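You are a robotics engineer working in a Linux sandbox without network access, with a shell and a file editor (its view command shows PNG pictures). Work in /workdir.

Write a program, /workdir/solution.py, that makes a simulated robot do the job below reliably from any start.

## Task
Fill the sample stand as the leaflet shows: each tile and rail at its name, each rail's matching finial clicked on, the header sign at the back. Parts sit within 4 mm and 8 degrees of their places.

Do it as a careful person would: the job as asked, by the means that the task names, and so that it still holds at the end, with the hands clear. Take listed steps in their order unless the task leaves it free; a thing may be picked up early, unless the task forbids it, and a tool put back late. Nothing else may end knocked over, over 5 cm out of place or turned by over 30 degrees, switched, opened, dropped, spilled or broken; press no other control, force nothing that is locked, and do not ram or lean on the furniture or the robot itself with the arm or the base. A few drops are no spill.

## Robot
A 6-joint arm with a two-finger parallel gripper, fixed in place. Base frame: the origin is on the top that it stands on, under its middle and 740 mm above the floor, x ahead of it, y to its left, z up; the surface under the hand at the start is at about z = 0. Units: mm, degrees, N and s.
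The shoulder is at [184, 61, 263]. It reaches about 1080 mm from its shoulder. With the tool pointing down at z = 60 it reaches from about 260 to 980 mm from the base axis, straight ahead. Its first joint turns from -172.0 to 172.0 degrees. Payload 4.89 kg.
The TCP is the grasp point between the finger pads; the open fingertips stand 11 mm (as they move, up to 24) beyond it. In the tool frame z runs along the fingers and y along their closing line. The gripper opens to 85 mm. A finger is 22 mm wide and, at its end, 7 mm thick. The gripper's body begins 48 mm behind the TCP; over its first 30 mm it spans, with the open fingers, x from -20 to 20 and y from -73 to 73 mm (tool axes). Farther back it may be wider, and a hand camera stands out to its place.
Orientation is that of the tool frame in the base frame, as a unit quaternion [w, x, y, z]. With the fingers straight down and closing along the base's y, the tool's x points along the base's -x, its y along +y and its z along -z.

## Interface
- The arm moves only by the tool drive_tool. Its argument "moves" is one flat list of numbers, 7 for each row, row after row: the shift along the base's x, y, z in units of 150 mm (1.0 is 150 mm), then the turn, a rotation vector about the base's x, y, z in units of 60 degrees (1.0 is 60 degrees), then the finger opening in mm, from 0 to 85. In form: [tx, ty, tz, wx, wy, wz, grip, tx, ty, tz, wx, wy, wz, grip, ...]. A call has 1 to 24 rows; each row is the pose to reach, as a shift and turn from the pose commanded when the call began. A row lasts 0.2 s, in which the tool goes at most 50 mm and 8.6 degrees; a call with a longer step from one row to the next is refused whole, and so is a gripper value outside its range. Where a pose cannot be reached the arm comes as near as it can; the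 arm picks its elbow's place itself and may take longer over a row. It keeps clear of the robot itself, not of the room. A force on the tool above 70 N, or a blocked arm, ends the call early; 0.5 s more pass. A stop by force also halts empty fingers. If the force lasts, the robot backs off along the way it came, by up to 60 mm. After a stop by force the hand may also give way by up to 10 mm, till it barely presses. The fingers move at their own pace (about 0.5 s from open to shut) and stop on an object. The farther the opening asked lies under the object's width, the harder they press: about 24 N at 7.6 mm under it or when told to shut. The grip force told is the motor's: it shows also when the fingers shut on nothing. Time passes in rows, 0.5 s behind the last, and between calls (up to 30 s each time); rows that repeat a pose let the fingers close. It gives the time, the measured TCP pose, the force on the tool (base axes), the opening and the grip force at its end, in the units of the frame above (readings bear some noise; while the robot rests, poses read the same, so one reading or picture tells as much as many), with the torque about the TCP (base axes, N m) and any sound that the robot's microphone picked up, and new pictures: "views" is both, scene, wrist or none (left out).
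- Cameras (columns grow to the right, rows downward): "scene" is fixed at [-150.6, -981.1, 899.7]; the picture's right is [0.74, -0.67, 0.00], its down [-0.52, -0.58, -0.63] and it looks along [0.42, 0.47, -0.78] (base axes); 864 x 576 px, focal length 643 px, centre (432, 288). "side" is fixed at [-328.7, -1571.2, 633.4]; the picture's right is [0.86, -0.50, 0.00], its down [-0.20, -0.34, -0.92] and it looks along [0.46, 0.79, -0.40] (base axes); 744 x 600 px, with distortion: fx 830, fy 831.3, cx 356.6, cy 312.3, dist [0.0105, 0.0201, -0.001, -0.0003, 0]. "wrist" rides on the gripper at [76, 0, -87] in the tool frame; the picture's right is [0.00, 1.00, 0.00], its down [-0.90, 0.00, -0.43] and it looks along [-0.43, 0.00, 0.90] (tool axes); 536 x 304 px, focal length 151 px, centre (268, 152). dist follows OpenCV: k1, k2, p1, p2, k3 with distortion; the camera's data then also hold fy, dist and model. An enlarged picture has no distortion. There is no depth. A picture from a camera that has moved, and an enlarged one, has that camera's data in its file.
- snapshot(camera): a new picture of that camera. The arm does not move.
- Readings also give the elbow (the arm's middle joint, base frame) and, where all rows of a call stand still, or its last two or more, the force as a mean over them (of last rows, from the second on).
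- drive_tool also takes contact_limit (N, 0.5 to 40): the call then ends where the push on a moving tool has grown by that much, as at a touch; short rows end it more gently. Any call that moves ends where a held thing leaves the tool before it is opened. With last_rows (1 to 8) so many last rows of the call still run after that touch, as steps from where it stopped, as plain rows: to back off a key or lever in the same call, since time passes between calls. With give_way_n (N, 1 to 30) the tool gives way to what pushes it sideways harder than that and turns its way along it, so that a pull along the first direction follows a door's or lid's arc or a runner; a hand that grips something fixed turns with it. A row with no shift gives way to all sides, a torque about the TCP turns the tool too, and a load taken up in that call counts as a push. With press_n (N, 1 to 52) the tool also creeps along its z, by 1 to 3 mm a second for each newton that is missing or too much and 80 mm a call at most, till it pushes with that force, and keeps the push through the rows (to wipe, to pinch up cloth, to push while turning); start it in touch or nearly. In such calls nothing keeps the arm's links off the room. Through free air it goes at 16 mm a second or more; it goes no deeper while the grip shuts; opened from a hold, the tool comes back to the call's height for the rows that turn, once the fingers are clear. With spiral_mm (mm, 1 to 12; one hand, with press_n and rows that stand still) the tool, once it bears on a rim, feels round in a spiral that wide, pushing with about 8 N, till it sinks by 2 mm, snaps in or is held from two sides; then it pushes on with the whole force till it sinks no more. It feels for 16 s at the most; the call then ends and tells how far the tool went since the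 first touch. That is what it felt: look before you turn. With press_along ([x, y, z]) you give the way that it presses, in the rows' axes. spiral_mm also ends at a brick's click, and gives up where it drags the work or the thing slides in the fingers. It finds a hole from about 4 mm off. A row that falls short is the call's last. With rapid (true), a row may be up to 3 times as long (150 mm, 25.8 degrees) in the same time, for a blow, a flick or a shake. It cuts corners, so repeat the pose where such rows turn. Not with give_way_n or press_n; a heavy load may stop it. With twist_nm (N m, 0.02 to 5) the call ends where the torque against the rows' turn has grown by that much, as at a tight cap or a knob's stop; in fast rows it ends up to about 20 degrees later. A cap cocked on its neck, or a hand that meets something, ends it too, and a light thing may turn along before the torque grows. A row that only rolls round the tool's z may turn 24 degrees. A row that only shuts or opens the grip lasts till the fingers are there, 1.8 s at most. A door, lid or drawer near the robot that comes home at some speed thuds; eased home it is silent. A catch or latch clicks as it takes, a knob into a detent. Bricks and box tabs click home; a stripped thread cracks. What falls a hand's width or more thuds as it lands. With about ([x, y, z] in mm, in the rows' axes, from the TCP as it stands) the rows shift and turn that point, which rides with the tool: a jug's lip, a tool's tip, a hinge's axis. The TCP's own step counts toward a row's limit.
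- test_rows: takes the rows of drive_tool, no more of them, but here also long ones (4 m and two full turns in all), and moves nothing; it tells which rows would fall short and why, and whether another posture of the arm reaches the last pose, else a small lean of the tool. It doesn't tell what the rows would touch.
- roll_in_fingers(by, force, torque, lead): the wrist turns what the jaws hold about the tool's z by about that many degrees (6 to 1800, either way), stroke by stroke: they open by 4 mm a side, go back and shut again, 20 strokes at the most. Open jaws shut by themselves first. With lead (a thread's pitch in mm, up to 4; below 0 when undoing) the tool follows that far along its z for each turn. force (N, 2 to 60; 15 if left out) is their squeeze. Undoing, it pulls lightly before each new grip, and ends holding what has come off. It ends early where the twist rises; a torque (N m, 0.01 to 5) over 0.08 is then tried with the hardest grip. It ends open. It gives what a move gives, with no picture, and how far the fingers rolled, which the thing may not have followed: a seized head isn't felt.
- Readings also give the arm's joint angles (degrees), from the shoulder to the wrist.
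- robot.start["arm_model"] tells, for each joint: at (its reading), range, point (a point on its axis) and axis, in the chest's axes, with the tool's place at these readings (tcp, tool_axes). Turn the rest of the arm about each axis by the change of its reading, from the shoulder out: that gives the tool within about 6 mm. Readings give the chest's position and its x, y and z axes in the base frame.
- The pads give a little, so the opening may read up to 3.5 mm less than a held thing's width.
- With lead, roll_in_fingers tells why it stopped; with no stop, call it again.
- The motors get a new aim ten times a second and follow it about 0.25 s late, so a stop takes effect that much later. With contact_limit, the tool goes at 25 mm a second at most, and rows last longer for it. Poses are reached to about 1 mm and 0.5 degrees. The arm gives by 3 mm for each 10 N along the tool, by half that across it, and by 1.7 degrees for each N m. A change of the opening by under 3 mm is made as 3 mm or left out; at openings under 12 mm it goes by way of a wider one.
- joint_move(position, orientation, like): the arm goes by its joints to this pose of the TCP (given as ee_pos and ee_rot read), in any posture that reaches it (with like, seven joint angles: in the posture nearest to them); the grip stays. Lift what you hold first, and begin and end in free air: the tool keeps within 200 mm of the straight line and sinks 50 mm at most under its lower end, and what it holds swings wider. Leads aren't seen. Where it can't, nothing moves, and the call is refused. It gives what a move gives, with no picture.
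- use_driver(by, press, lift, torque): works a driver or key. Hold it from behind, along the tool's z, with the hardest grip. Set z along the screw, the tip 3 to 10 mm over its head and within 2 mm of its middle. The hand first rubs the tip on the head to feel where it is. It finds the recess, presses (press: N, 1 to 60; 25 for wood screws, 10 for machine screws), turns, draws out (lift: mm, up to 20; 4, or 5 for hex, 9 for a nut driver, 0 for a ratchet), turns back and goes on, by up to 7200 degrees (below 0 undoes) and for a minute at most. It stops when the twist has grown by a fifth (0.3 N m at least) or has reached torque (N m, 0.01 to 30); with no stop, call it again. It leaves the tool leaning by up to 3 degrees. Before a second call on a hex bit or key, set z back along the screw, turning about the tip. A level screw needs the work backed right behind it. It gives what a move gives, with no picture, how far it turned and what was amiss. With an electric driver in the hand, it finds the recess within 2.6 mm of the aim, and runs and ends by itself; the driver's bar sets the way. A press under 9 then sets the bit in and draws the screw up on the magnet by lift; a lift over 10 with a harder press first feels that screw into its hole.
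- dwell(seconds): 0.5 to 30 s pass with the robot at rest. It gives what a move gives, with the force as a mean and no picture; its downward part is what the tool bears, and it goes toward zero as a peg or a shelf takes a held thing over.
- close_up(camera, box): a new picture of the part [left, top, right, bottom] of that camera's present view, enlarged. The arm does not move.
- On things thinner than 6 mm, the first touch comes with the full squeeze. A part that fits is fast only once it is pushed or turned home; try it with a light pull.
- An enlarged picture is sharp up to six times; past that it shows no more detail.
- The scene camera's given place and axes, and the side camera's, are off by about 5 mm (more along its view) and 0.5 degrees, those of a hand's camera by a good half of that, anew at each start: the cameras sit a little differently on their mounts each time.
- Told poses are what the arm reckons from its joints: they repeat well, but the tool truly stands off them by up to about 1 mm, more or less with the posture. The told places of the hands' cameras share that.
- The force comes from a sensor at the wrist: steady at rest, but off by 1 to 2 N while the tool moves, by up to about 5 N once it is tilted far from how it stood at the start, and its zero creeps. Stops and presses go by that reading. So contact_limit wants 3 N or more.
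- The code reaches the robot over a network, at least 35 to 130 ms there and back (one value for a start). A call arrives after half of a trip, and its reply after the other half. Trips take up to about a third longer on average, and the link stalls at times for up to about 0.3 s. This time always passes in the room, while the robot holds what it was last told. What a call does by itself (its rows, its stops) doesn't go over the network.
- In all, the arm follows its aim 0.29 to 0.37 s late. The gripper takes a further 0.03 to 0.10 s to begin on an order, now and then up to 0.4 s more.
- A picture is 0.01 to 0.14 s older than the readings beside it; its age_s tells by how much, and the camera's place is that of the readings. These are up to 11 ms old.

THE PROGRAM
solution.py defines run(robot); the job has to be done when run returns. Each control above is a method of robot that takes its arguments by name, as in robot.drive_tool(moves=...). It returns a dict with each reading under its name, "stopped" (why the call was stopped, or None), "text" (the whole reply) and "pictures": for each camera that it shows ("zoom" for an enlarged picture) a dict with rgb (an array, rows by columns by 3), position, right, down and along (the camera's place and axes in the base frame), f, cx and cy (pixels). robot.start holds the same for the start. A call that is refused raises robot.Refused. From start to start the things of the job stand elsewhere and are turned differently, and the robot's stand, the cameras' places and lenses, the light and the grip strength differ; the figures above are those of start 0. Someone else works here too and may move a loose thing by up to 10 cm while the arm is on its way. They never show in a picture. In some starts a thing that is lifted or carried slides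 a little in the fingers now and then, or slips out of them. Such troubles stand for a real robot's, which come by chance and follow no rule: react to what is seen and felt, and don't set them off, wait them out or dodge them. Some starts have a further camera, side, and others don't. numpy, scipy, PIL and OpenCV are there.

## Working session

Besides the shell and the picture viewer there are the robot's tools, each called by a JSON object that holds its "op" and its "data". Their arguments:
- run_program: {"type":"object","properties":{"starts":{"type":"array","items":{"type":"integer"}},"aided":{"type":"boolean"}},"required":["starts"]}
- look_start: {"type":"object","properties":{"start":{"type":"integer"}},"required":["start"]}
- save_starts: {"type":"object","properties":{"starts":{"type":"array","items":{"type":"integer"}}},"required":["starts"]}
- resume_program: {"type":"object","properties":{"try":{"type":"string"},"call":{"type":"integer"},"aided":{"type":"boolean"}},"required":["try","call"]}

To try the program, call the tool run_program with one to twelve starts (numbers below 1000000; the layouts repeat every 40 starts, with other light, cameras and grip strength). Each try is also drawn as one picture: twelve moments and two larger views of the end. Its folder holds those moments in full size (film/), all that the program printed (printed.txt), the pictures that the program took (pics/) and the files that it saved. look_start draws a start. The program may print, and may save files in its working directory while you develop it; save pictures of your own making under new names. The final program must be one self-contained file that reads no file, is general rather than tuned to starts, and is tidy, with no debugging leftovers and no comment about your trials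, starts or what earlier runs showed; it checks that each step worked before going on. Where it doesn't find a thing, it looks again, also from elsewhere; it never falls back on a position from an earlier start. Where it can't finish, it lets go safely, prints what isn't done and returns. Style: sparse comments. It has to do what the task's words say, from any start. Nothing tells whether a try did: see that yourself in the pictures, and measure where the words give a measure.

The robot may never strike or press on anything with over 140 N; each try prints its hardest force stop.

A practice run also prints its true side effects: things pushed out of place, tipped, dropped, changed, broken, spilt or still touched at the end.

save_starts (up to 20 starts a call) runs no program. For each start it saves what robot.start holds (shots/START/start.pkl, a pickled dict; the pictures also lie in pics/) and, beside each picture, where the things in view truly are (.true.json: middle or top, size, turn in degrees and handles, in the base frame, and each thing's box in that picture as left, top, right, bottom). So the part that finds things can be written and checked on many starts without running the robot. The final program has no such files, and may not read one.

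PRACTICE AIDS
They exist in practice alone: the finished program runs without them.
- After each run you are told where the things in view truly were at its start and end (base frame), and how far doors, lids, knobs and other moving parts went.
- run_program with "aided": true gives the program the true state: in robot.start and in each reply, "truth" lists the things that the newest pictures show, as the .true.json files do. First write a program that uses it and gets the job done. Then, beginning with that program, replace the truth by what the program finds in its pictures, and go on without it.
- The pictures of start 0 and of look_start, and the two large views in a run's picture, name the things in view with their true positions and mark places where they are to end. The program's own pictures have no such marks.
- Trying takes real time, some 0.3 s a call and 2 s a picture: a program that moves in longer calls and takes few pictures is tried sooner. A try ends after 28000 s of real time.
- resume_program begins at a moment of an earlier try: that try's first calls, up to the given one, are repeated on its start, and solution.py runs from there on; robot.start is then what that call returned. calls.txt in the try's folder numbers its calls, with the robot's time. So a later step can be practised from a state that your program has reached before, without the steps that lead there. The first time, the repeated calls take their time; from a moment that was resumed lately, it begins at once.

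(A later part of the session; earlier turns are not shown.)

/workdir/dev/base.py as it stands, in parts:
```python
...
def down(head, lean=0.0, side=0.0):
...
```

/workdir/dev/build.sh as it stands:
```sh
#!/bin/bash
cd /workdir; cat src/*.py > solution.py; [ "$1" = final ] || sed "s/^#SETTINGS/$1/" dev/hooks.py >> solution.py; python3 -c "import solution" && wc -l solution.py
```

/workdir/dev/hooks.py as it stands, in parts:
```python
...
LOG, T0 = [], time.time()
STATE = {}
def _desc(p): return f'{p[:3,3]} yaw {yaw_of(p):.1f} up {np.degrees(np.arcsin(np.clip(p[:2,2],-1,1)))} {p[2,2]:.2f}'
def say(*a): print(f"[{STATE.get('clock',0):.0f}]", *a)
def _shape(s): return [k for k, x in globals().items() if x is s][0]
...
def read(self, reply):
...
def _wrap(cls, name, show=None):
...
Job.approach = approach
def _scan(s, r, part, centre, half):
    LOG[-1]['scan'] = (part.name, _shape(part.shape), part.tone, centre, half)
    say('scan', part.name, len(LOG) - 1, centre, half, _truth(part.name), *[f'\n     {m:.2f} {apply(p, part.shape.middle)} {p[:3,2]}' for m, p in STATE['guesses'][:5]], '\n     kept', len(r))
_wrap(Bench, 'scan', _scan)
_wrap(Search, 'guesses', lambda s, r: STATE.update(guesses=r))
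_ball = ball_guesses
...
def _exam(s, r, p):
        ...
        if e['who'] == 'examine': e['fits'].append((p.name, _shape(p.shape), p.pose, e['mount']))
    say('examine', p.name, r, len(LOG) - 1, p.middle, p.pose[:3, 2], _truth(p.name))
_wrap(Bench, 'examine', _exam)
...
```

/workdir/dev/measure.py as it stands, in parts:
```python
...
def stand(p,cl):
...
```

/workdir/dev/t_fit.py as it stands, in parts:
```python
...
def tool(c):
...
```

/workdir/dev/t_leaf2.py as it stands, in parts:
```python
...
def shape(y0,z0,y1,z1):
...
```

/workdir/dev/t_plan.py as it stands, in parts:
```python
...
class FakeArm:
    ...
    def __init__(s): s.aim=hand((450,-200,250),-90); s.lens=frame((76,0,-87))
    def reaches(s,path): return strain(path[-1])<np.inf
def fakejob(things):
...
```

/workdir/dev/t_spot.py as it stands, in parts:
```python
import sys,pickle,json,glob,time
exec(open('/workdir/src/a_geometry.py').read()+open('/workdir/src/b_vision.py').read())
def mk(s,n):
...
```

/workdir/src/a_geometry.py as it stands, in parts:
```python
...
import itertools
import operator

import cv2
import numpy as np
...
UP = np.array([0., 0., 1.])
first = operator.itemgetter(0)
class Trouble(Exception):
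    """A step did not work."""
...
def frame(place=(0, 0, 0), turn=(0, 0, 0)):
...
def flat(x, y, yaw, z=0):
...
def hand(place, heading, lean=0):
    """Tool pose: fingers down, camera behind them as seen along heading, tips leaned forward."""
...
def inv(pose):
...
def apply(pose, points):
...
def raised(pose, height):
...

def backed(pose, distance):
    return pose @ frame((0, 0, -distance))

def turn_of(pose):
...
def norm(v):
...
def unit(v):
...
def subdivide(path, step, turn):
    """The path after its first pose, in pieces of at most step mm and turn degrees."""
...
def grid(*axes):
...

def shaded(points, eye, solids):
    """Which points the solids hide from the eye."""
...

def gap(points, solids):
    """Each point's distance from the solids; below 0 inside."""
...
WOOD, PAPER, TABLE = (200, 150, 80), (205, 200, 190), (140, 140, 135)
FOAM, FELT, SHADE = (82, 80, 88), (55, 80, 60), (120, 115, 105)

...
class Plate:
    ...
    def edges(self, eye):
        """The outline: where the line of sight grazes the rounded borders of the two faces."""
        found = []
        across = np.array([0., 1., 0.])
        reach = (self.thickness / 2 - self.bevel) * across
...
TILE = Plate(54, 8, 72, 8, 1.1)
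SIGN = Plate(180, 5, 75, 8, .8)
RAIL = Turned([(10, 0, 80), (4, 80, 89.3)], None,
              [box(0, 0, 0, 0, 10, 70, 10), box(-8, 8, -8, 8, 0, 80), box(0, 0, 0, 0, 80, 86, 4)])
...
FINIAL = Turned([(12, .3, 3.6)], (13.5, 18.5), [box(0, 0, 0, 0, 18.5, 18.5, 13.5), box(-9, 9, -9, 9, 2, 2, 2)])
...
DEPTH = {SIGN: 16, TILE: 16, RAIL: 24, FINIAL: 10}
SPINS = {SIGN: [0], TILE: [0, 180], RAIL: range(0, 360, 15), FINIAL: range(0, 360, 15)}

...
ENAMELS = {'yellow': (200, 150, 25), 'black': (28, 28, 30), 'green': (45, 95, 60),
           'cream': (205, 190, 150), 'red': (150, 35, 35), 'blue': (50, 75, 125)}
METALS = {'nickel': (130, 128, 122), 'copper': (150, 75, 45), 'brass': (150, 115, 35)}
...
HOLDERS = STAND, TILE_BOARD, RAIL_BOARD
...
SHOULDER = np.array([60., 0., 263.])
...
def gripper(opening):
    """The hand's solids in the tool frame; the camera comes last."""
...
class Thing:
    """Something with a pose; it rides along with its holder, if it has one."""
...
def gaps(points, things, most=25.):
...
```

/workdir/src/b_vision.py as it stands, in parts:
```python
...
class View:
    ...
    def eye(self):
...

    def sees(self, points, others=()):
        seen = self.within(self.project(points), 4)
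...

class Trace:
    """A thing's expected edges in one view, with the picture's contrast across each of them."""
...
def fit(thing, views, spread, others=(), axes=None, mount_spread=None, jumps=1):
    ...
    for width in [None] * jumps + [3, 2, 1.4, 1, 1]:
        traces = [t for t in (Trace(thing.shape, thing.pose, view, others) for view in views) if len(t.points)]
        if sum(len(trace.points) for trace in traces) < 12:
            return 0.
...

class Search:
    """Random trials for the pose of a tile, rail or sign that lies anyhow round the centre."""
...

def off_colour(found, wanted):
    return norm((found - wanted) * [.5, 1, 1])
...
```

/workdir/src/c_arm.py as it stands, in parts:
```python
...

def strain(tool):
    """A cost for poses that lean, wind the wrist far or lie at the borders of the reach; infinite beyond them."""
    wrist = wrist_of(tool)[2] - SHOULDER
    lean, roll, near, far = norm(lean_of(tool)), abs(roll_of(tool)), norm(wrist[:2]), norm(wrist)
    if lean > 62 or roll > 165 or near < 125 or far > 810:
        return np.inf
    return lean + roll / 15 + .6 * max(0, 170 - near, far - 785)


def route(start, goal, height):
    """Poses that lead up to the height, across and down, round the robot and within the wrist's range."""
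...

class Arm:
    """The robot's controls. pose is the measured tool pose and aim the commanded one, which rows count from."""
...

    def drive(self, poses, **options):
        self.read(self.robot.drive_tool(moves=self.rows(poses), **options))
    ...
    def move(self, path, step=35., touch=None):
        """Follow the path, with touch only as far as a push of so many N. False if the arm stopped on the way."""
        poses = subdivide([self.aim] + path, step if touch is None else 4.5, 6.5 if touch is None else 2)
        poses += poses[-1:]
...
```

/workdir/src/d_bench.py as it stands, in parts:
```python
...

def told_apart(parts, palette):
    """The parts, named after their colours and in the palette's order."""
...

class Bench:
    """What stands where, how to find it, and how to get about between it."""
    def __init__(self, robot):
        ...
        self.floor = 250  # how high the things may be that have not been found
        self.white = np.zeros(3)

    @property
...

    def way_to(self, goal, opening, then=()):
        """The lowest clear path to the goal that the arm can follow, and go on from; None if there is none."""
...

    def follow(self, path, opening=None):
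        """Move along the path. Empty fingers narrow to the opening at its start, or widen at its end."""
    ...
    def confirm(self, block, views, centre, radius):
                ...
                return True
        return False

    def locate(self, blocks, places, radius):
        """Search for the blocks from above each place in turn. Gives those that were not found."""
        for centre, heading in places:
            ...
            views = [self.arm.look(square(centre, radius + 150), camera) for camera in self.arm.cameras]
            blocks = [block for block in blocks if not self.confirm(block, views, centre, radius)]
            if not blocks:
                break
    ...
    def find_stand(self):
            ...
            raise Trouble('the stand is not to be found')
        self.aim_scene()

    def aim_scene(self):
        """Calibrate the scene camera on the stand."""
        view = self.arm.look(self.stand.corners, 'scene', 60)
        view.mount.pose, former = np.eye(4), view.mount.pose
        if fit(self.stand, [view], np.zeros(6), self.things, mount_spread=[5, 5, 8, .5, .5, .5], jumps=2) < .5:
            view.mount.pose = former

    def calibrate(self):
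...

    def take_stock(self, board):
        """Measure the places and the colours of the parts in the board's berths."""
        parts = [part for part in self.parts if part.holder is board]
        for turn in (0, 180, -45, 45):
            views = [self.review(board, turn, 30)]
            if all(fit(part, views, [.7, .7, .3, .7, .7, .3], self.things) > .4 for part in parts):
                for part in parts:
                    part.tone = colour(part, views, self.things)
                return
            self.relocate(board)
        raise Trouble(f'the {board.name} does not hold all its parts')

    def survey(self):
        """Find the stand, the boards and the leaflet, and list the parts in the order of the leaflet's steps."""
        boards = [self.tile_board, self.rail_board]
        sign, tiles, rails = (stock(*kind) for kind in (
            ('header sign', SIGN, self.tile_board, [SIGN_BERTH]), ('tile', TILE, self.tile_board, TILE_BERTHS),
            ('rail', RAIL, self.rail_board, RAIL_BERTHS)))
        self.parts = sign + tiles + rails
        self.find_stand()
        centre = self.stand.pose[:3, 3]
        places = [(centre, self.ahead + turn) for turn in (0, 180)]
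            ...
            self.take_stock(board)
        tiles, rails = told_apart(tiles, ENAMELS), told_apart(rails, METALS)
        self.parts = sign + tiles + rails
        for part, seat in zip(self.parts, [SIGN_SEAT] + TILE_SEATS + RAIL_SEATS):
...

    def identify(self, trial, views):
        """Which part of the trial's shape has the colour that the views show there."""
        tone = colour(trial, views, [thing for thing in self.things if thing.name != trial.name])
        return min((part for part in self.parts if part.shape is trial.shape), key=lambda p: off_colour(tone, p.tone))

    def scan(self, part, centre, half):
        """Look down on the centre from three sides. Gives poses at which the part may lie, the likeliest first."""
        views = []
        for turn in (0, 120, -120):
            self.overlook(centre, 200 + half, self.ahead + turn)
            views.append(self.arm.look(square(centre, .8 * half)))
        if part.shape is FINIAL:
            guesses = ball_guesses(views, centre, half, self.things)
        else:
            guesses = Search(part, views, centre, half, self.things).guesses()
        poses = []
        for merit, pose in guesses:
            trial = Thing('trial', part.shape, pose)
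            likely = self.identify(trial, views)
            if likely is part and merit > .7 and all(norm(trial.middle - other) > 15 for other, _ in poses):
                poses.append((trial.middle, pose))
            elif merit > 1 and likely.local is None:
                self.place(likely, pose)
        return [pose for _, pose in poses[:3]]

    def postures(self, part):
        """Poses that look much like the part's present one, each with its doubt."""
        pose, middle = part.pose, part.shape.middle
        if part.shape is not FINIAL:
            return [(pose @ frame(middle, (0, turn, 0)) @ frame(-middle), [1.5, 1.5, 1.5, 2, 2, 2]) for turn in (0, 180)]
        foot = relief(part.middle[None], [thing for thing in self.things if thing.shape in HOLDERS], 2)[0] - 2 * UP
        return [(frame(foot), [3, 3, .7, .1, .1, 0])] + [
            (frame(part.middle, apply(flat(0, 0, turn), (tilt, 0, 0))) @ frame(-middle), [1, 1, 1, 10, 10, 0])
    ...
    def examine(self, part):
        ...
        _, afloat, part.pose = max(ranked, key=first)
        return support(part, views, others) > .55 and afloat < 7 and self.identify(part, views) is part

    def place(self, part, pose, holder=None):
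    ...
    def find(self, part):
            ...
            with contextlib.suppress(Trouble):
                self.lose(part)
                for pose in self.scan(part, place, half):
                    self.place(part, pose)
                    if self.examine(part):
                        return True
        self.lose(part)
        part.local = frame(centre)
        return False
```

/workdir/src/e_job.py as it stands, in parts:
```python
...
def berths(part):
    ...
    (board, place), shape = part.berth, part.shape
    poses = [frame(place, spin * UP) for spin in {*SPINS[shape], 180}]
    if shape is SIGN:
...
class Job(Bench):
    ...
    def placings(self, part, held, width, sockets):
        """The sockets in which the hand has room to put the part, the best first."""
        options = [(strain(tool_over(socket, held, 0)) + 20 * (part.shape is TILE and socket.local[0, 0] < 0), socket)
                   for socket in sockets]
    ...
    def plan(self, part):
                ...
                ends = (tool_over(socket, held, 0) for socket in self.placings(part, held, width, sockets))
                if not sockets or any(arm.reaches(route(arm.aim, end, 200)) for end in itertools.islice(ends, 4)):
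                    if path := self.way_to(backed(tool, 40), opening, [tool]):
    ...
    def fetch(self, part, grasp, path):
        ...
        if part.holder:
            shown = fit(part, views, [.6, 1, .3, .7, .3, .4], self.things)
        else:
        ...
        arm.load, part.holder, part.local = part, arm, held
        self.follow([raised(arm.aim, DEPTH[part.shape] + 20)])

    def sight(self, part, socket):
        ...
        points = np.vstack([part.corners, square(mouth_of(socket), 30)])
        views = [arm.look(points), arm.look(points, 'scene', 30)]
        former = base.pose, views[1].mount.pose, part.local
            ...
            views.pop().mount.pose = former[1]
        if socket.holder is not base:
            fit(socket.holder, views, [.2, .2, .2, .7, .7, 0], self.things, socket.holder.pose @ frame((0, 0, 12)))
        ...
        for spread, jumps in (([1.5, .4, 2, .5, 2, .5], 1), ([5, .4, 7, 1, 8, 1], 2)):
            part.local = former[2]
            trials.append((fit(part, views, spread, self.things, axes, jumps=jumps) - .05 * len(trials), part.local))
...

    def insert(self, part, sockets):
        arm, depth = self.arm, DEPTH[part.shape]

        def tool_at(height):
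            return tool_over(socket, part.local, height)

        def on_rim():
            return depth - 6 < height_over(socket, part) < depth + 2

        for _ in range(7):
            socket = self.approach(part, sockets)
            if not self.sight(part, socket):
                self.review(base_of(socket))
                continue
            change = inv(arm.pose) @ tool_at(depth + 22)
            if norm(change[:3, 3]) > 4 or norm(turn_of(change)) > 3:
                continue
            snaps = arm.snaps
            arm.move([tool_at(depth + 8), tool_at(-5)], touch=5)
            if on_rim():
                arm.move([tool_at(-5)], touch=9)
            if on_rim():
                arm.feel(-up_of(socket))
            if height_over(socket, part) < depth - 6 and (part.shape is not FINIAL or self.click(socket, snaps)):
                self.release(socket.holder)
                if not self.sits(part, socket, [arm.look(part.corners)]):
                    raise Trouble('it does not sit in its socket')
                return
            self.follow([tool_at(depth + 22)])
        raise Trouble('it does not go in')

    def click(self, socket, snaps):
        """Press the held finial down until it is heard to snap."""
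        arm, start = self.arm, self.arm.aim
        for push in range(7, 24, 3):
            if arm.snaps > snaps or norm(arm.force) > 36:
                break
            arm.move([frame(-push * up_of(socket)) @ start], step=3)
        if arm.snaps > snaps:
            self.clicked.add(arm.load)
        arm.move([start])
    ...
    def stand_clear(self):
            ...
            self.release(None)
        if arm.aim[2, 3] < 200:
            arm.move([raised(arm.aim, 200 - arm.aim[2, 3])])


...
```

View /tmp/o.png

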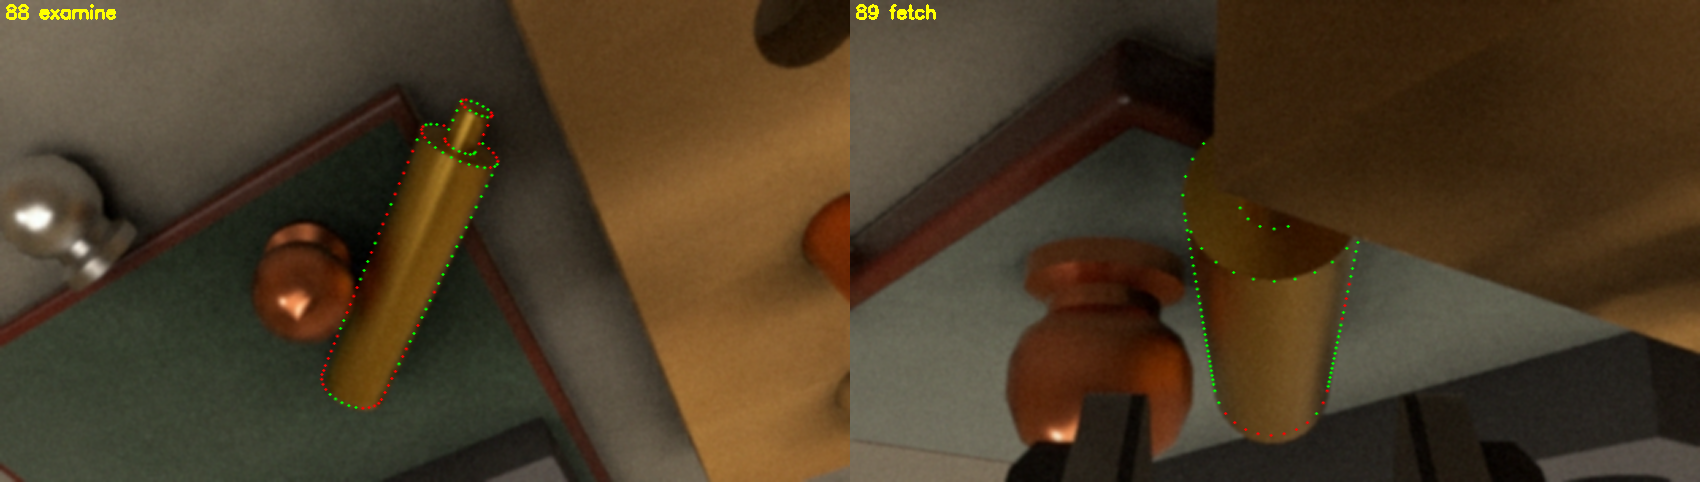

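```bash
cd /workdir; cp -r src /tmp/src_v2; python3 - <<'E'
def rep(a,b):
    global s
    assert a in s, a
    s=s.replace(a,b)
def between(a,b): return s[s.index(a):s.index(b)]

s=open('src/a_geometry.py').read()
rep(between('def shaded(','def gap('),'''def entry(starts, rays, solids):
    """How many times its length each ray goes before it meets the solids; infinite where it misses them."""
    half = solids[:, 3:6] + .85 * solids[:, 6:] - .3
    rays = np.where(abs(rays) < 1e-6, 1e-6, rays)[:, None]
    offset = solids[:, :3] - starts[..., None, :]
    a, b = (offset - half) / rays, (offset + half) / rays
    enter, leave = np.minimum(a, b).max(2), np.maximum(a, b).min(2)
    return np.where(leave > np.maximum(enter, 0), enter, np.inf).min(1)


def shaded(points, eye, solids):
    """Which points the solids hide from the eye."""
    return entry(points, eye - points, solids) < 1


''')
rep("SPINS = {SIGN: [0], TILE: [0, 180],","SPINS = {SIGN: [0, 180], TILE: [0, 180],")
open('src/a_geometry.py','w').write(s)

s=open('src/b_vision.py').read()
rep(between('    def sees(','class Trace:'),'''    def obstacles(self, things):
        """The hand and the things, each as the way into its frame and its solids."""
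        riding = norm(self.eye - self.tool[:3, 3]) < 150
        return [(inv(self.tool), gripper(self.opening)[:-1 if riding else None])] + [
            (inv(thing.pose), thing.shape.solids) for thing in things]

    def sees(self, points, others=()):
        seen = self.within(self.project(points), 4)
        for back, solids in self.obstacles(others):
            seen[seen] = ~shaded(apply(back, points[seen]), apply(back, self.eye), solids)
        return seen


''')
rep('''        traces = [t for t in (Trace(thing.shape, thing.pose, view, others) for view in views) if len(t.points)]
''','''        members = [thing] + [other for other in others if other.holder is thing and width is None]
        traces = [Trace(member.shape, member.pose, view, [other for other in others + [thing] if other is not member])
                  for member in members for view in views]
        traces = [trace for trace in traces if len(trace.points)]
''')
rep(between('class Search:','def off_colour('),'''def evidence(view, tone, things, earlier):
    """A half-size map of the odds that the view shows something new of this tone: sharp, blurred, and up to what depth.

    What is new differs both from the usual tone of the surface behind it and from the earlier views of that spot.
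    """
    columns, rows = view.size // 2
    pixels = 2 * grid(range(rows), range(columns))[:, ::-1]
    rays = unit(np.c_[(pixels - view.centre) / view.f, np.ones(len(pixels))]) @ view.pose[:3, :3].T
    depths = [entry(apply(back, view.eye), rays @ back[:3, :3].T, solids) for back, solids in view.obstacles(things)]
    depths = np.array(depths + [view.eye[2] / np.maximum(-rays[:, 2], .1)])
    plain = np.array([False] + [thing.shape in HOLDERS for thing in things] + [True])[depths.argmin(0)]
    points = (view.eye + rays * (depths.min(0)[:, None] - 1))[plain]
    found, novelty = tones(view.sample(pixels[plain])), np.zeros(len(points))
    levels = np.rint(points[:, 2] / 4)
    for level in np.unique(levels):
        novelty[levels == level] = off_colour(found[levels == level], np.median(found[levels == level], 0))
    for old, old_things in earlier:
        seen = old.sees(points, old_things)
        novelty[seen] = np.minimum(novelty[seen], off_colour(found[seen], tones(old.sample(old.project(points[seen])))))
    odds = np.zeros(len(pixels))
    odds[plain] = np.clip(np.log((novelty ** 2 + .05 ** 2) / (off_colour(found, tone) ** 2 / 3 + .12 ** 2)), -1, 1)
    odds, depth = (layer.reshape(rows, columns).astype(np.float32) for layer in (odds, depths.min(0)))
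    return cv2.merge([odds, cv2.GaussianBlur(odds, (0, 0), 2 * view.f / np.median(depth)), depth])


class Search:
    """Random trials for the pose of a tile, rail or sign that lies anyhow."""

    def __init__(self, part, views, things, earlier):
        self.shape, self.views, self.things = part.shape, views, [thing for thing in things if thing is not part]
        self.maps = [evidence(view, part.tone, self.things, earlier) for view in views]
        across, along = (np.arange(-.5 + .5 / count, .5, 1 / count) * size for size in (part.shape.width, part.shape.height)
                         for count in [min(4 + size // 16, 10)])
        self.probes = grid(across, [0], along)

    def odds(self, index, points, layer):
        view = self.views[index]
        pixels = view.project(points)
        values = view.sample(pixels / 2, self.maps[index])
        return values[..., layer] * view.within(pixels) * (norm(points - view.eye) < values[..., 2] + 2)

    def score(self, places, turns, layer=0):
        """The odds within each trial's outline, summed over its area, with its whole face as the unit."""
        total = 0
        for index, view in enumerate(self.views):
            axes, sight = turns.transpose(0, 2, 1).copy(), unit(view.eye - places)
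            if self.shape is RAIL:
                axes[:, 0] = unit(np.cross(axes[:, 2], sight))
                axes[:, 1] = np.cross(axes[:, 2], axes[:, 0])
            sides = self.shape.thickness / np.array([np.inf, self.shape.thickness, self.shape.height])
            area = abs((axes * sight[:, None]).sum(2)) @ sides
            total += (area + .08) * self.odds(index, places[:, None] + self.probes @ axes, layer).mean(1)
        return total / len(self.views)

    def merit(self, pose):
        return self.score(apply(pose, [self.shape.middle]), pose[None, :3, :3])[0]

    def guesses(self, centre, half):
        """The likeliest poses round the centre, each with its merit."""
        random, size = np.random.default_rng(0), 12000
        points = random.uniform([-half, -half, 0], [half, half, 150], (30 * size, 3)) + centre * [1, 1, 0]
        odds = np.exp(2.5 * sum(self.odds(index, points, 1) for index in range(len(self.views))) - points[:, 2] / 80)
        odds *= gaps(points, self.things) > 0
        places = random.choice(points, size, p=odds / odds.sum())
        tilts = random.uniform(-90, 180, size).clip(0, 90)
        angles = np.c_[random.uniform(0, 360, size), tilts, random.uniform(0, 360, size)]
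        turns = Rotation.from_euler('ZXY', angles, degrees=True).as_matrix()
        scores = self.score(places, turns, 1)
        for keep, spread in ((400, 12), (200, 9), (100, 7), (60, 5), (40, 4), (24, 3), (16, 2), (12, 1)):
            best = np.repeat(np.argsort(-scores)[:keep], size // keep)
            noise = random.normal(size=(len(best), 6)) * spread * (random.random((len(best), 6)) < .6)
            places = places[best] + noise[:, :3]
            turns = Rotation.from_rotvec(noise[:, 3:] * 2, degrees=True).as_matrix() @ turns[best]
            scores = self.score(places, turns, int(spread > 4))
            best = scores.reshape(keep, -1).argmax(1) + np.arange(keep) * (size // keep)
            places, turns, scores = places[best], turns[best], scores[best]
        found = []
        for place, turn in zip(places, turns):
            trial = Thing('trial', self.shape, frame(place, turn_of(turn)) @ frame(-self.shape.middle))
            shown = fit(trial, self.views, [2, 2, 2, 3, 3, 3], self.things, jumps=2)
            found.append((shown + self.merit(trial.pose), trial.pose))
        return sorted(found, key=first, reverse=True)


''')
open('src/b_vision.py','w').write(s)

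s=open('src/c_arm.py').read()
rep('''def strain(tool):
    """A cost for poses that lean, wind the wrist far or lie at the borders of the reach; infinite beyond them."""
    wrist = wrist_of(tool)[2] - SHOULDER
    lean, roll, near, far = norm(lean_of(tool)), abs(roll_of(tool)), norm(wrist[:2]), norm(wrist)
    if lean > 62 or roll > 165 or near < 125 or far > 810:
        return np.inf
    return lean + roll / 15 + .6 * max(0, 170 - near, far - 785)
''','''def leeway(tool):
    """How far the wrist stays within the arm's reach."""
    wrist = wrist_of(tool)[2] - SHOULDER
    return min(norm(wrist[:2]) - 120, 814 - norm(wrist))


def strain(tool):
    """A cost for poses that lean, wind the wrist far or lie at the borders of the reach; infinite beyond them."""
    lean, roll, spare = norm(lean_of(tool)), abs(roll_of(tool)), min(leeway(tool), leeway(backed(tool, 40)) + 5)
    return np.inf if lean > 62 or roll > 165 or spare < 5 else lean + roll / 15 + .6 * max(0, 45 - spare)
''')
rep(between('def route(','class Arm:'),'''def route(start, goal):
    """Poses from start to goal that lead round the robot and keep within the wrist's range."""
    ends = np.array([[*pose[:3, 3], *lean_of(pose), roll_of(pose)] for pose in (start, goal)])
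    nearest = min(330, *norm(ends[:, :2] - SHOULDER[:2]))
    path = []
    for x, y, z, *lean, roll in np.linspace(*ends, 9):
        out = [x, y] - SHOULDER[:2]
        pose = frame((*SHOULDER[:2] + unit(out) * max(norm(out), nearest), z), lean) @ hand((0, 0, 0), 0)
        path.append(pose @ flat(0, 0, roll - roll_of(pose)))
    return path


''')
rep(between('    def reaches(','    def drive('),'''    def shortfalls(self, path):
        """Which of the path's poses the arm would fall short of."""
        try:
            text = str(self.robot.test_rows(moves=self.rows(path))['text'])
        except self.robot.Refused:
            return list(range(len(path)))
        rows = re.search(r'would fall short: row ([\\d, ]+)', text)
        return [int(row) - 1 for row in re.findall(r'\\d+', rows[1])] if rows else []

    def reaches(self, *poses):
        """Whether the arm can take up these poses. Wrist places that it could not reach are not asked again."""
        wrist = wrist_of(poses[-1])[0]
        if any(norm(wrist - place) < 15 for place in self.beyond):
            return False
        path = route(*(at_least(pose, 200) for pose in (self.aim, poses[0])))
        if max(self.shortfalls(path + list(poses)), default=0) < len(path):
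            return True
        self.beyond.append(wrist)
        return False

''')
rep("step if touch is None else 4.5, 6.5","step if touch is None else min(step, 4.5), 6.5")
open('src/c_arm.py','w').write(s)

s=open('src/a_geometry.py').read()
rep("import operator\n","import operator\nimport re\n")
rep('''def backed(''','''def at_least(pose, height):
    return raised(pose, max(0, height - pose[2, 3]))


def backed(''')
open('src/a_geometry.py','w').write(s)

s=open('src/d_bench.py').read()
rep("        self.white = np.zeros(3)\n","        self.white, self.scene_doubt, self.earlier = np.zeros(3), 10, []\n")
rep(between('    def way_to(','    def follow('),'''    def way_up(self, pose, height, opening):
        """A clear path from the pose up to the height, if need be after a step back or aside; None if there is none."""
        out, least = unit((pose[:3, 3] - SHOULDER) * [1, 1, 0]), min(self.room([pose], opening), 8) - 2
        for step in (0 * UP, -50 * pose[:3, 2], 50 * out, 35 * (UP - out), 80 * (UP - out)):
            path = [pose, frame(step) @ pose, at_least(frame(step) @ pose, height)]
            if (min(map(leeway, path[1:])) > min(leeway(pose) - 1, 0) and self.room(path[2:], opening) > 18
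                    and self.room(subdivide(path, 20, 12), opening) > least):
                return path
        return None

    def way_to(self, goal, opening, then=()):
        """The lowest clear path to the goal that the arm can follow, and go on from; None if there is none."""
        arm, narrow = self.arm, min(opening, self.arm.opening)
        if self.room([goal], opening) < 1 or not arm.reaches(goal, *then):
            return None
        for height in (0, 110, 140, 170, 200, 240, 290, 350):
            if (up := self.way_up(arm.aim, height, narrow)) and (down := self.way_up(goal, height, narrow)):
                across = route(up[-1], down[-1])
                poses, path = across[:1] + subdivide(across, 25, 12), up[1:2] + across + down[1::-1]
                if (self.swept(poses, narrow, True)[:, 2].min() > self.floor and self.room(poses, narrow) > 18
                        and not arm.shortfalls(path)):
                    return path
        return None

''')
rep('''        self.aim_scene()

    def aim_scene(self):
        """Calibrate the scene camera on the stand."""
        view = self.arm.look(self.stand.corners, 'scene', 60)
        view.mount.pose, former = np.eye(4), view.mount.pose
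        if fit(self.stand, [view], np.zeros(6), self.things, mount_spread=[5, 5, 8, .5, .5, .5], jumps=2) < .5:
            view.mount.pose = former
''','''        self.scene_view(self.stand, self.stand.corners)

    def scene_view(self, block, points):
        """The scene camera's view of the points, calibrated on the block, in a list; empty if that is not clear."""
        sure, pose = self.scene_doubt < 2, block.pose
        view = self.arm.look(points if sure else np.vstack([points, block.corners]), 'scene', 30 if sure else 60)
        spread = self.scene_doubt * np.array([1, 1, 1, .06, .06, .06])
        clear = fit(block, [view], spread, self.things, jumps=1 if sure else 3) > (.6 if sure else .8)
        if clear:
            view.mount.pose, self.scene_doubt = inv(view.told) @ pose @ inv(block.pose) @ view.pose, 1
        block.pose = pose
        return [view] * int(clear)
''')
rep('''            return False
        self.aim_scene()
''','''            return False
        self.scene_doubt, self.earlier = 4, self.earlier[:1] + views
        self.scene_view(stand, stand.corners)
''')
rep('''            blocks = [block for block in blocks if not self.confirm(block, views, centre, radius)]
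''','''            blocks = [block for block in blocks if not self.confirm(block, views, centre, radius)]
''')
rep(between('    def take_stock(','    def survey('),'''    def take_stock(self, board):
        """Measure the places and the colours of the parts in the board's berths."""
        parts = [part for part in self.parts if part.holder is board]
        for turn in (0, 30, 180, -45):
            views = [self.review(board, turn, 30)]
            self.remember(views)
            for part in parts:
                part.local = frame(part.berth[1])
                if fit(part, views, [.7, .7, .3, .7, .7, .3], self.things) > .45 and part.tone is None:
                    part.tone = colour(part, views, self.things)
            if all(part.tone is not None for part in parts):
                return
            self.relocate(board)
        if sum(part.tone is None for part in parts) > 1:
            raise Trouble(f'the {board.name} does not hold its parts')

    def remember(self, views):
        things = [Thing(thing.name, thing.shape, thing.pose) for thing in self.things]
        self.earlier += [(view, things) for view in views]

''')
rep("        self.scene_doubt, self.earlier = 4, self.earlier[:1] + views\n","        self.remember(views)\n        self.scene_doubt = 4\n")
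rep('''        tiles, rails = told_apart(tiles, ENAMELS), told_apart(rails, METALS)
''','''        sign, tiles, rails = (told_apart(parts, palette, self.white) for parts, palette in (
            (sign, {'header': SLATE}), (tiles, ENAMELS), (rails, METALS)))
''')
rep("('header sign', SIGN","('sign', SIGN")
rep(between('def told_apart(','class Bench:'),'''def told_apart(parts, palette, white):
    """The parts, named after their colours and in the palette's order. One that was not seen gets the colour left."""
    wanted = tones(list(palette.values())) + white
    costs = np.array([np.zeros(len(parts)) if part.tone is None else norm(wanted - part.tone) ** 2 for part in parts])
    parts = [parts[index] for index in linear_sum_assignment(costs.T)[1]]
    for part, name, tone in zip(parts, palette, wanted):
        part.name, part.tone = f'{name} {part.name}', tone if part.tone is None else part.tone
    return parts


''')
rep(between('    def scan(','    def postures('),'''    def scan(self, part, centre, half):
        """Look down on the centre from three sides. Gives poses at which the part may lie, the likeliest first.

        Loose finials that are seen on the way join the things.
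        """
        views = []
        for turn in (0, 120, -120):
            self.overlook(centre, 200 + half, self.ahead + turn)
            views.append(self.arm.look(square(centre, .8 * half)))
        loose = [other for other in self.things if other.shape is FINIAL and other.holder is None]
        found = []
        for merit, pose in ball_guesses(views, centre, half, [thing for thing in self.things if thing not in loose]):
            likely = self.identify(Thing('trial', FINIAL, pose), views)
            if likely is part and merit > .7:
                found.append(pose)
            elif merit > 1 and likely.holder is None and likely not in found:
                self.place(likely, pose)
                found.append(likely)
        if part.shape is not FINIAL:
            found = [pose for merit, pose in Search(part, views, self.things, self.earlier).guesses(centre, half) if merit > .5]
        poses = []
        for pose in found:
            if all(norm(apply(pose, part.shape.middle) - apply(other, part.shape.middle)) > 15 for other in poses):
                poses.append(pose)
        return poses[:3]

''')
rep('''        found = []
        for merit, pose in ball_guesses(''','''        found, placed = [], []
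        for merit, pose in ball_guesses(''')
rep('''likely not in found:
                self.place(likely, pose)
                found.append(likely)''','''likely not in placed:
                self.place(likely, pose)
                placed.append(likely)''')
rep('''        return support(part, views, others) > .55 and afloat < 7 and self.identify(part, views) is part
''','''        if shape is not FINIAL and Search(part, views, others, self.earlier).merit(part.pose) < .05:
            return False
        return support(part, views, others) > .5 and afloat < 10 and self.identify(part, views) is part
''')
open('src/d_bench.py','w').write(s)

s=open('src/a_geometry.py').read()
rep("FOAM, FELT, SHADE = (82, 80, 88), (55, 80, 60), (120, 115, 105)","FOAM, FELT, SHADE, SLATE = (82, 80, 88), (55, 80, 60), (120, 115, 105), (30, 36, 45)")
open('src/a_geometry.py','w').write(s)

s=open('src/e_job.py').read()
rep("for spin in {*SPINS[shape], 180}]","for spin in SPINS[shape]]")
rep("20 * (part.shape is TILE and socket.local[0, 0] < 0)","20 * (isinstance(part.shape, Plate) and socket.local[0, 0] < 0)")
rep("any(arm.reaches(route(arm.aim, end, 200)) for end in itertools.islice(ends, 4))","any(map(arm.reaches, itertools.islice(ends, 4)))")
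rep("[.6, 1, .3, .7, .3, .4]","[1, 1.5, .4, .7, .3, .5]")
rep("self.follow([raised(arm.aim, DEPTH[part.shape] + 20)])","self.follow([raised(arm.aim, DEPTH[part.shape] + 6)])")
rep(between("        views = [arm.look(points), arm.look(points, 'scene', 30)]","        if socket.holder is not base:"),'''        views, former = [arm.look(points)], (base.pose, part.local)
        if fit(base, views, [1, 1, .4, .1, .1, .3], self.things) < .5:
            base.pose = former[0]
            return False
        views += self.scene_view(base, points)
''')
rep("part.local = former[2]","part.local = former[1]")
rep(between('    def insert(','    def click('),'''    def insert(self, part, sockets):
        arm, depth = self.arm, DEPTH[part.shape]
        misses = 0
        for _ in range(9):
            socket = self.approach(part, sockets)
            if not self.sight(part, socket):
                self.review(base_of(socket))
                continue
            change = inv(arm.pose) @ tool_over(socket, part.local, depth + 22)
            if norm(change[:3, 3]) > 4 or norm(turn_of(change)) > 3:
                continue
            snaps = arm.snaps
            if part.shape is SIGN and socket.local[2, 2] > .5:
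                self.sink_by_corner(part, socket, (0, 0, 1, -1)[misses % 4])
            else:
                self.sink(part, socket)
            if height_over(socket, part) < 5 and (part.shape is not FINIAL or self.click(socket, snaps)):
                self.release(socket.holder)
                view = self.review(base_of(socket), 0, 45) if part.shape is SIGN else arm.look(part.corners)
                if not self.sits(part, socket, [view]):
                    raise Trouble('it does not sit in its socket')
                return
            misses += 1
            self.follow([frame((depth + 22 - height_over(socket, part)) * up_of(socket)) @ arm.aim])
        raise Trouble('it does not go in')

    def sink(self, part, socket):
        arm, depth = self.arm, DEPTH[part.shape]
        over, home = (tool_over(socket, part.local, height) for height in (depth + 8, -5))
        arm.move([over, home], touch=5)
        if 5 < height_over(socket, part) < depth + 2:
            arm.move([home], touch=9)
        if depth - 6 < height_over(socket, part) < depth + 2:
            arm.feel(-up_of(socket))

    def sink_by_corner(self, part, socket, aside):
        """Dip one corner of the sign in, slide it to the slot's end, and let the other one down."""
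        arm, corner = self.arm, frame((SIGN.width / 2, 0, 0))

        def tool_at(along, across, height, tilt):
            return socket.pose @ corner @ frame((along, across, height), (0, tilt, 0)) @ inv(part.local @ corner)

        if arm.move([tool_at(-3, aside, 24, 3), tool_at(-3, aside, 11, 3)], touch=5):
            arm.move([tool_at(3, aside, 11, 3)], step=.8, touch=3.5)
            along = (inv(socket.pose @ corner) @ part.pose @ corner)[0, 3]
            if not arm.move([tool_at(along - .3, aside, 9, 1), tool_at(along - .6, aside, 5, 0)], touch=6):
                return
            arm.move([tool_at(along - .6, aside, -5, 0)], touch=5)

''')
rep('''        self.lose(part)
        for sockets in (seats(part), berths(part)):
            if sockets and part.local is not None:
                socket = min(sockets, key=lambda socket: turn_between(socket, part))
                if self.sits(part, socket, [self.review(base_of(socket), 0, 45)]):
                    return
''','''        self.lose(part)
        for sockets in (seats(part), berths(part)):
            if sockets and part.local is not None and norm(sockets[0].middle - part.middle) < 160:
                socket = min(sockets, key=lambda socket: turn_between(socket, part))
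                if self.sits(part, socket, [self.review(base_of(socket), 0, 45)]):
                    return
''')
rep('''        if arm.aim[2, 3] < 200:
            arm.move([raised(arm.aim, 200 - arm.aim[2, 3])])
''','''        arm.move(self.way_up(arm.aim, 200, arm.opening) or [at_least(arm.aim, 200)])
''')
open('src/e_job.py','w').write(s)

s=open('dev/hooks.py').read()
rep("def _scan(s, r, part, centre, half):\n","def _scan(s, r, part, centre, half):\n    LOG[-1]['earlier'] = [(v.index, [(t.name, _shape(t.shape), t.pose) for t in th]) for v, th in s.earlier]\n")
rep("_wrap(Search, 'guesses', lambda s, r: STATE.update(guesses=r))","_wrap(Search, 'guesses', lambda s, r, *a: STATE.update(guesses=r))\n_wrap(Search, 'merit', lambda s, r, *a: STATE.update(merit=round(r, 2)))\n_wrap(Job, 'sink', lambda s, r, p, k: say('sunk to', round(height_over(k, p), 1)))\n_wrap(Job, 'sink_by_corner', lambda s, r, p, k, a: say('sunk to', _desc(inv(k.pose) @ p.pose)))")
rep("say('examine', p.name, r, len(LOG) - 1,","say('examine', p.name, r, len(LOG) - 1, 'merit', STATE.pop('merit', None),")
open('dev/hooks.py','w').write(s)
s=open('dev/t_plan.py').read()
rep("    def reaches(s,path): return strain(path[-1])<np.inf","    def reaches(s,*path): return strain(path[-1])<np.inf\n    def shortfalls(s,path): return [i for i,p in enumerate(path) if leeway(p)<0]")
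open('dev/t_plan.py','w').write(s)
E
dev/build.sh; grep -h "named" runs/013_*/trace.txt | sed 's/\[[^]]*\] \[/[/g' | cut -c1-400; python3 - <<'E'
exec(open('/workdir/dev/lib.py').read())
print(tones(SLATE)); print(tones(list(ENAMELS.values()))); print(tones(list(METALS.values())))
E
```

```text
1827 solution.py
[130] named [ 2.21 -0.29 -0.28]', 'yellow tile [2.49 0.49 0.85]', 'black tile [ 1.93  0.06 -0.05]', 'green tile [ 2.44 -1.18  0.54]', 'cream tile [3.28 0.02 0.11]', 'red tile [1.9  2.04 0.09]', 'blue tile [ 2.48 -0.24 -0.34]', 'nickel rail [ 2.61 -0.01  0.03]', 'copper rail [2.27 1.02 0.65]', 'brass rail [2.33 0.37 1.34]']
[141] named [2.27 0.07 0.1 ]', 'yellow tile [2.25 0.81 1.51]', 'black tile [1.82 0.19 0.08]', 'green tile [ 2.06 -0.6   0.59]', 'cream tile [2.49 0.36 0.43]', 'red tile [2.01 1.44 0.1 ]', 'blue tile [ 2.07 -0.24 -0.26]', 'nickel rail [2.62 0.14 0.  ]', 'copper rail [2.31 0.89 0.41]', 'brass rail [2.41 0.53 0.83]']
[87] named [ 2.3  -0.26 -0.28]', 'yellow tile [2.32 0.62 2.03]', 'black tile [1.75 0.18 0.  ]', 'green tile [ 2.32 -0.63  0.39]', 'cream tile [2.75 0.25 0.34]', 'red tile [2.06 2.37 0.13]', 'blue tile [ 2.17 -0.49 -0.48]', 'nickel rail [2.57 0.06 0.09]', 'copper rail [2.23 1.09 0.71]', 'brass rail [2.28 0.46 1.42]']
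[86] named [ 2.26 -0.34 -0.28]', 'yellow tile [2.29 0.55 2.02]', 'black tile [ 1.72  0.1  -0.03]', 'green tile [ 2.33 -0.72  0.37]', 'cream tile [2.78 0.17 0.32]', 'red tile [2.06 2.25 0.12]', 'blue tile [ 2.18 -0.56 -0.5 ]', 'nickel rail [ 2.46  0.02 -0.02]', 'copper rail [2.05 0.97 0.58]', 'brass rail [2.18 0.41 1.05]']
[88] named [ 2.29 -0.34 -0.29]', 'yellow tile [2.35 0.54 2.  ]', 'black tile [ 1.74  0.07 -0.02]', 'green tile [ 2.34 -0.75  0.39]', 'cream tile [2.79 0.18 0.33]', 'red tile [2.06 2.27 0.09]', 'blue tile [ 2.2  -0.59 -0.48]', 'nickel rail [ 2.56 -0.03  0.08]', 'copper rail [2.25 1.03 0.7 ]', 'brass rail [2.28 0.37 1.4 ]']
[117] named [ 2.2  -0.04 -0.11]', 'yellow tile [2.51 0.59 1.56]', 'black tile [1.7  0.18 0.05]', 'green tile [ 2.54 -0.68  0.4 ]', 'cream tile [2.97 0.19 0.3 ]', 'red tile [2.01 2.39 0.14]', 'blue tile [ 2.39 -0.36 -0.4 ]', 'nickel rail [2.54 0.04 0.01]', 'copper rail [2.13 0.99 0.54]', 'brass rail [2.27 0.43 0.99]']
[84] named [ 2.31 -0.32 -0.27]', 'yellow tile [2.41 0.57 1.96]', 'black tile [ 1.78  0.09 -0.02]', 'green tile [ 2.4  -0.75  0.4 ]', 'cream tile [2.84 0.2  0.35]', 'red tile [2.11 2.26 0.1 ]', 'blue tile [ 2.23 -0.55 -0.47]', 'nickel rail [2.49 0.01 0.01]', 'copper rail [2.14 0.96 0.56]', 'brass rail [2.23 0.4  1.04]']
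[127] named [ 2.35 -0.17 -0.17]', 'yellow tile [2.63 0.48 0.99]', 'black tile [ 2.06  0.05 -0.02]', 'green tile [ 2.58 -1.08  0.55]', 'cream tile [ 3.41 -0.01  0.09]', 'red tile [2.06 1.92 0.12]', 'blue tile [ 2.63 -0.27 -0.36]', 'nickel rail [2.58 0.   0.03]', 'copper rail [2.27 1.04 0.73]', 'brass rail [2.31 0.37 1.41]']
[ 2.28 -0.29 -0.28]
[[ 2.78  0.55  2.35]
 [ 2.16  0.   -0.08]
 [ 2.56 -1.33  0.62]
 [ 3.14  0.15  0.34]
 [ 2.52  2.6   0.  ]
 [ 2.67 -0.72 -0.71]]
[[2.94 0.03 0.07]
 [2.69 1.29 0.67]
 [2.73 0.5  1.58]]
```

```bash
cd /workdir; python3 - <<'E'
s=open('src/d_bench.py').read()
a=s[s.index('    def identify('):s.index('    def scan(')]
s=s.replace(a,'''    def identify(self, trial, views):
        """Which loose part of the trial's shape, if any, comes nearest to the colour that the views show there."""
        tone = colour(trial, views, [thing for thing in self.things if norm(thing.middle - trial.middle) > 15])
        loose = [part for part in self.parts if part.shape is trial.shape and part.holder is None]
        return min(loose, key=lambda part: off_colour(tone, part.tone), default=None)

''')
s=s.replace("elif merit > 1 and likely.holder is None and likely not in placed:","elif merit > 1 and likely and likely not in placed:")
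open('src/d_bench.py','w').write(s)
E
dev/build.sh "DROPS = ['tile', 'rail']"; python3 dev/t_plan.py | cut -c1-150 | tail -8
```

```text
1828 solution.py
brass rail -> stand 20 34 tcp in part [-18.21   0.    76.51] [ 0.87  0.   -0.5 ] lean [30. -0.  0.] room 1.9 5.9 s
brass rail -> stand 20 34 tcp in part [-13.07   0.    74.64] [ 0.5   0.   -0.87] lean [ 0. 60. -0.] room 1.5 3.9 s
brass rail -> stand 20 34 tcp in part [-13.07   0.    74.64] [ 0.5   0.   -0.87] lean [-60.   0.   0.] room 1.5 6.1 s
brass rail -> table 20 34 tcp in part [-18.02   0.    50.  ] [ 1. -0. -0.] lean [ 0. -0.  0.] room 4.0 6.3 s
copper finial -> copper rail 27.0 41.0 tcp in part [-9.65  0.   28.15] [ 0.71 -0.   -0.71] lean [-0.  8.  0.] room 1.2 2.7 s
copper finial -> copper rail 27.0 41.0 tcp in part [-0.    0.   32.14] [ 0. -0. -1.] lean [-0. -0.  0.] room 8.5 0.2 s
copper finial -> copper rail 27.0 41.0 tcp in part [-12.47   0.    25.32] [ 0.71  0.   -0.71] lean [35.51 20.5  -0.  ] room 1.3 1.0 s
copper finial -> copper rail 27.0 41.0 tcp in part [-0.    0.   32.14] [ 0.  0. -1.] lean [ 0. -0.  0.] room 8.5 0.2 s
```

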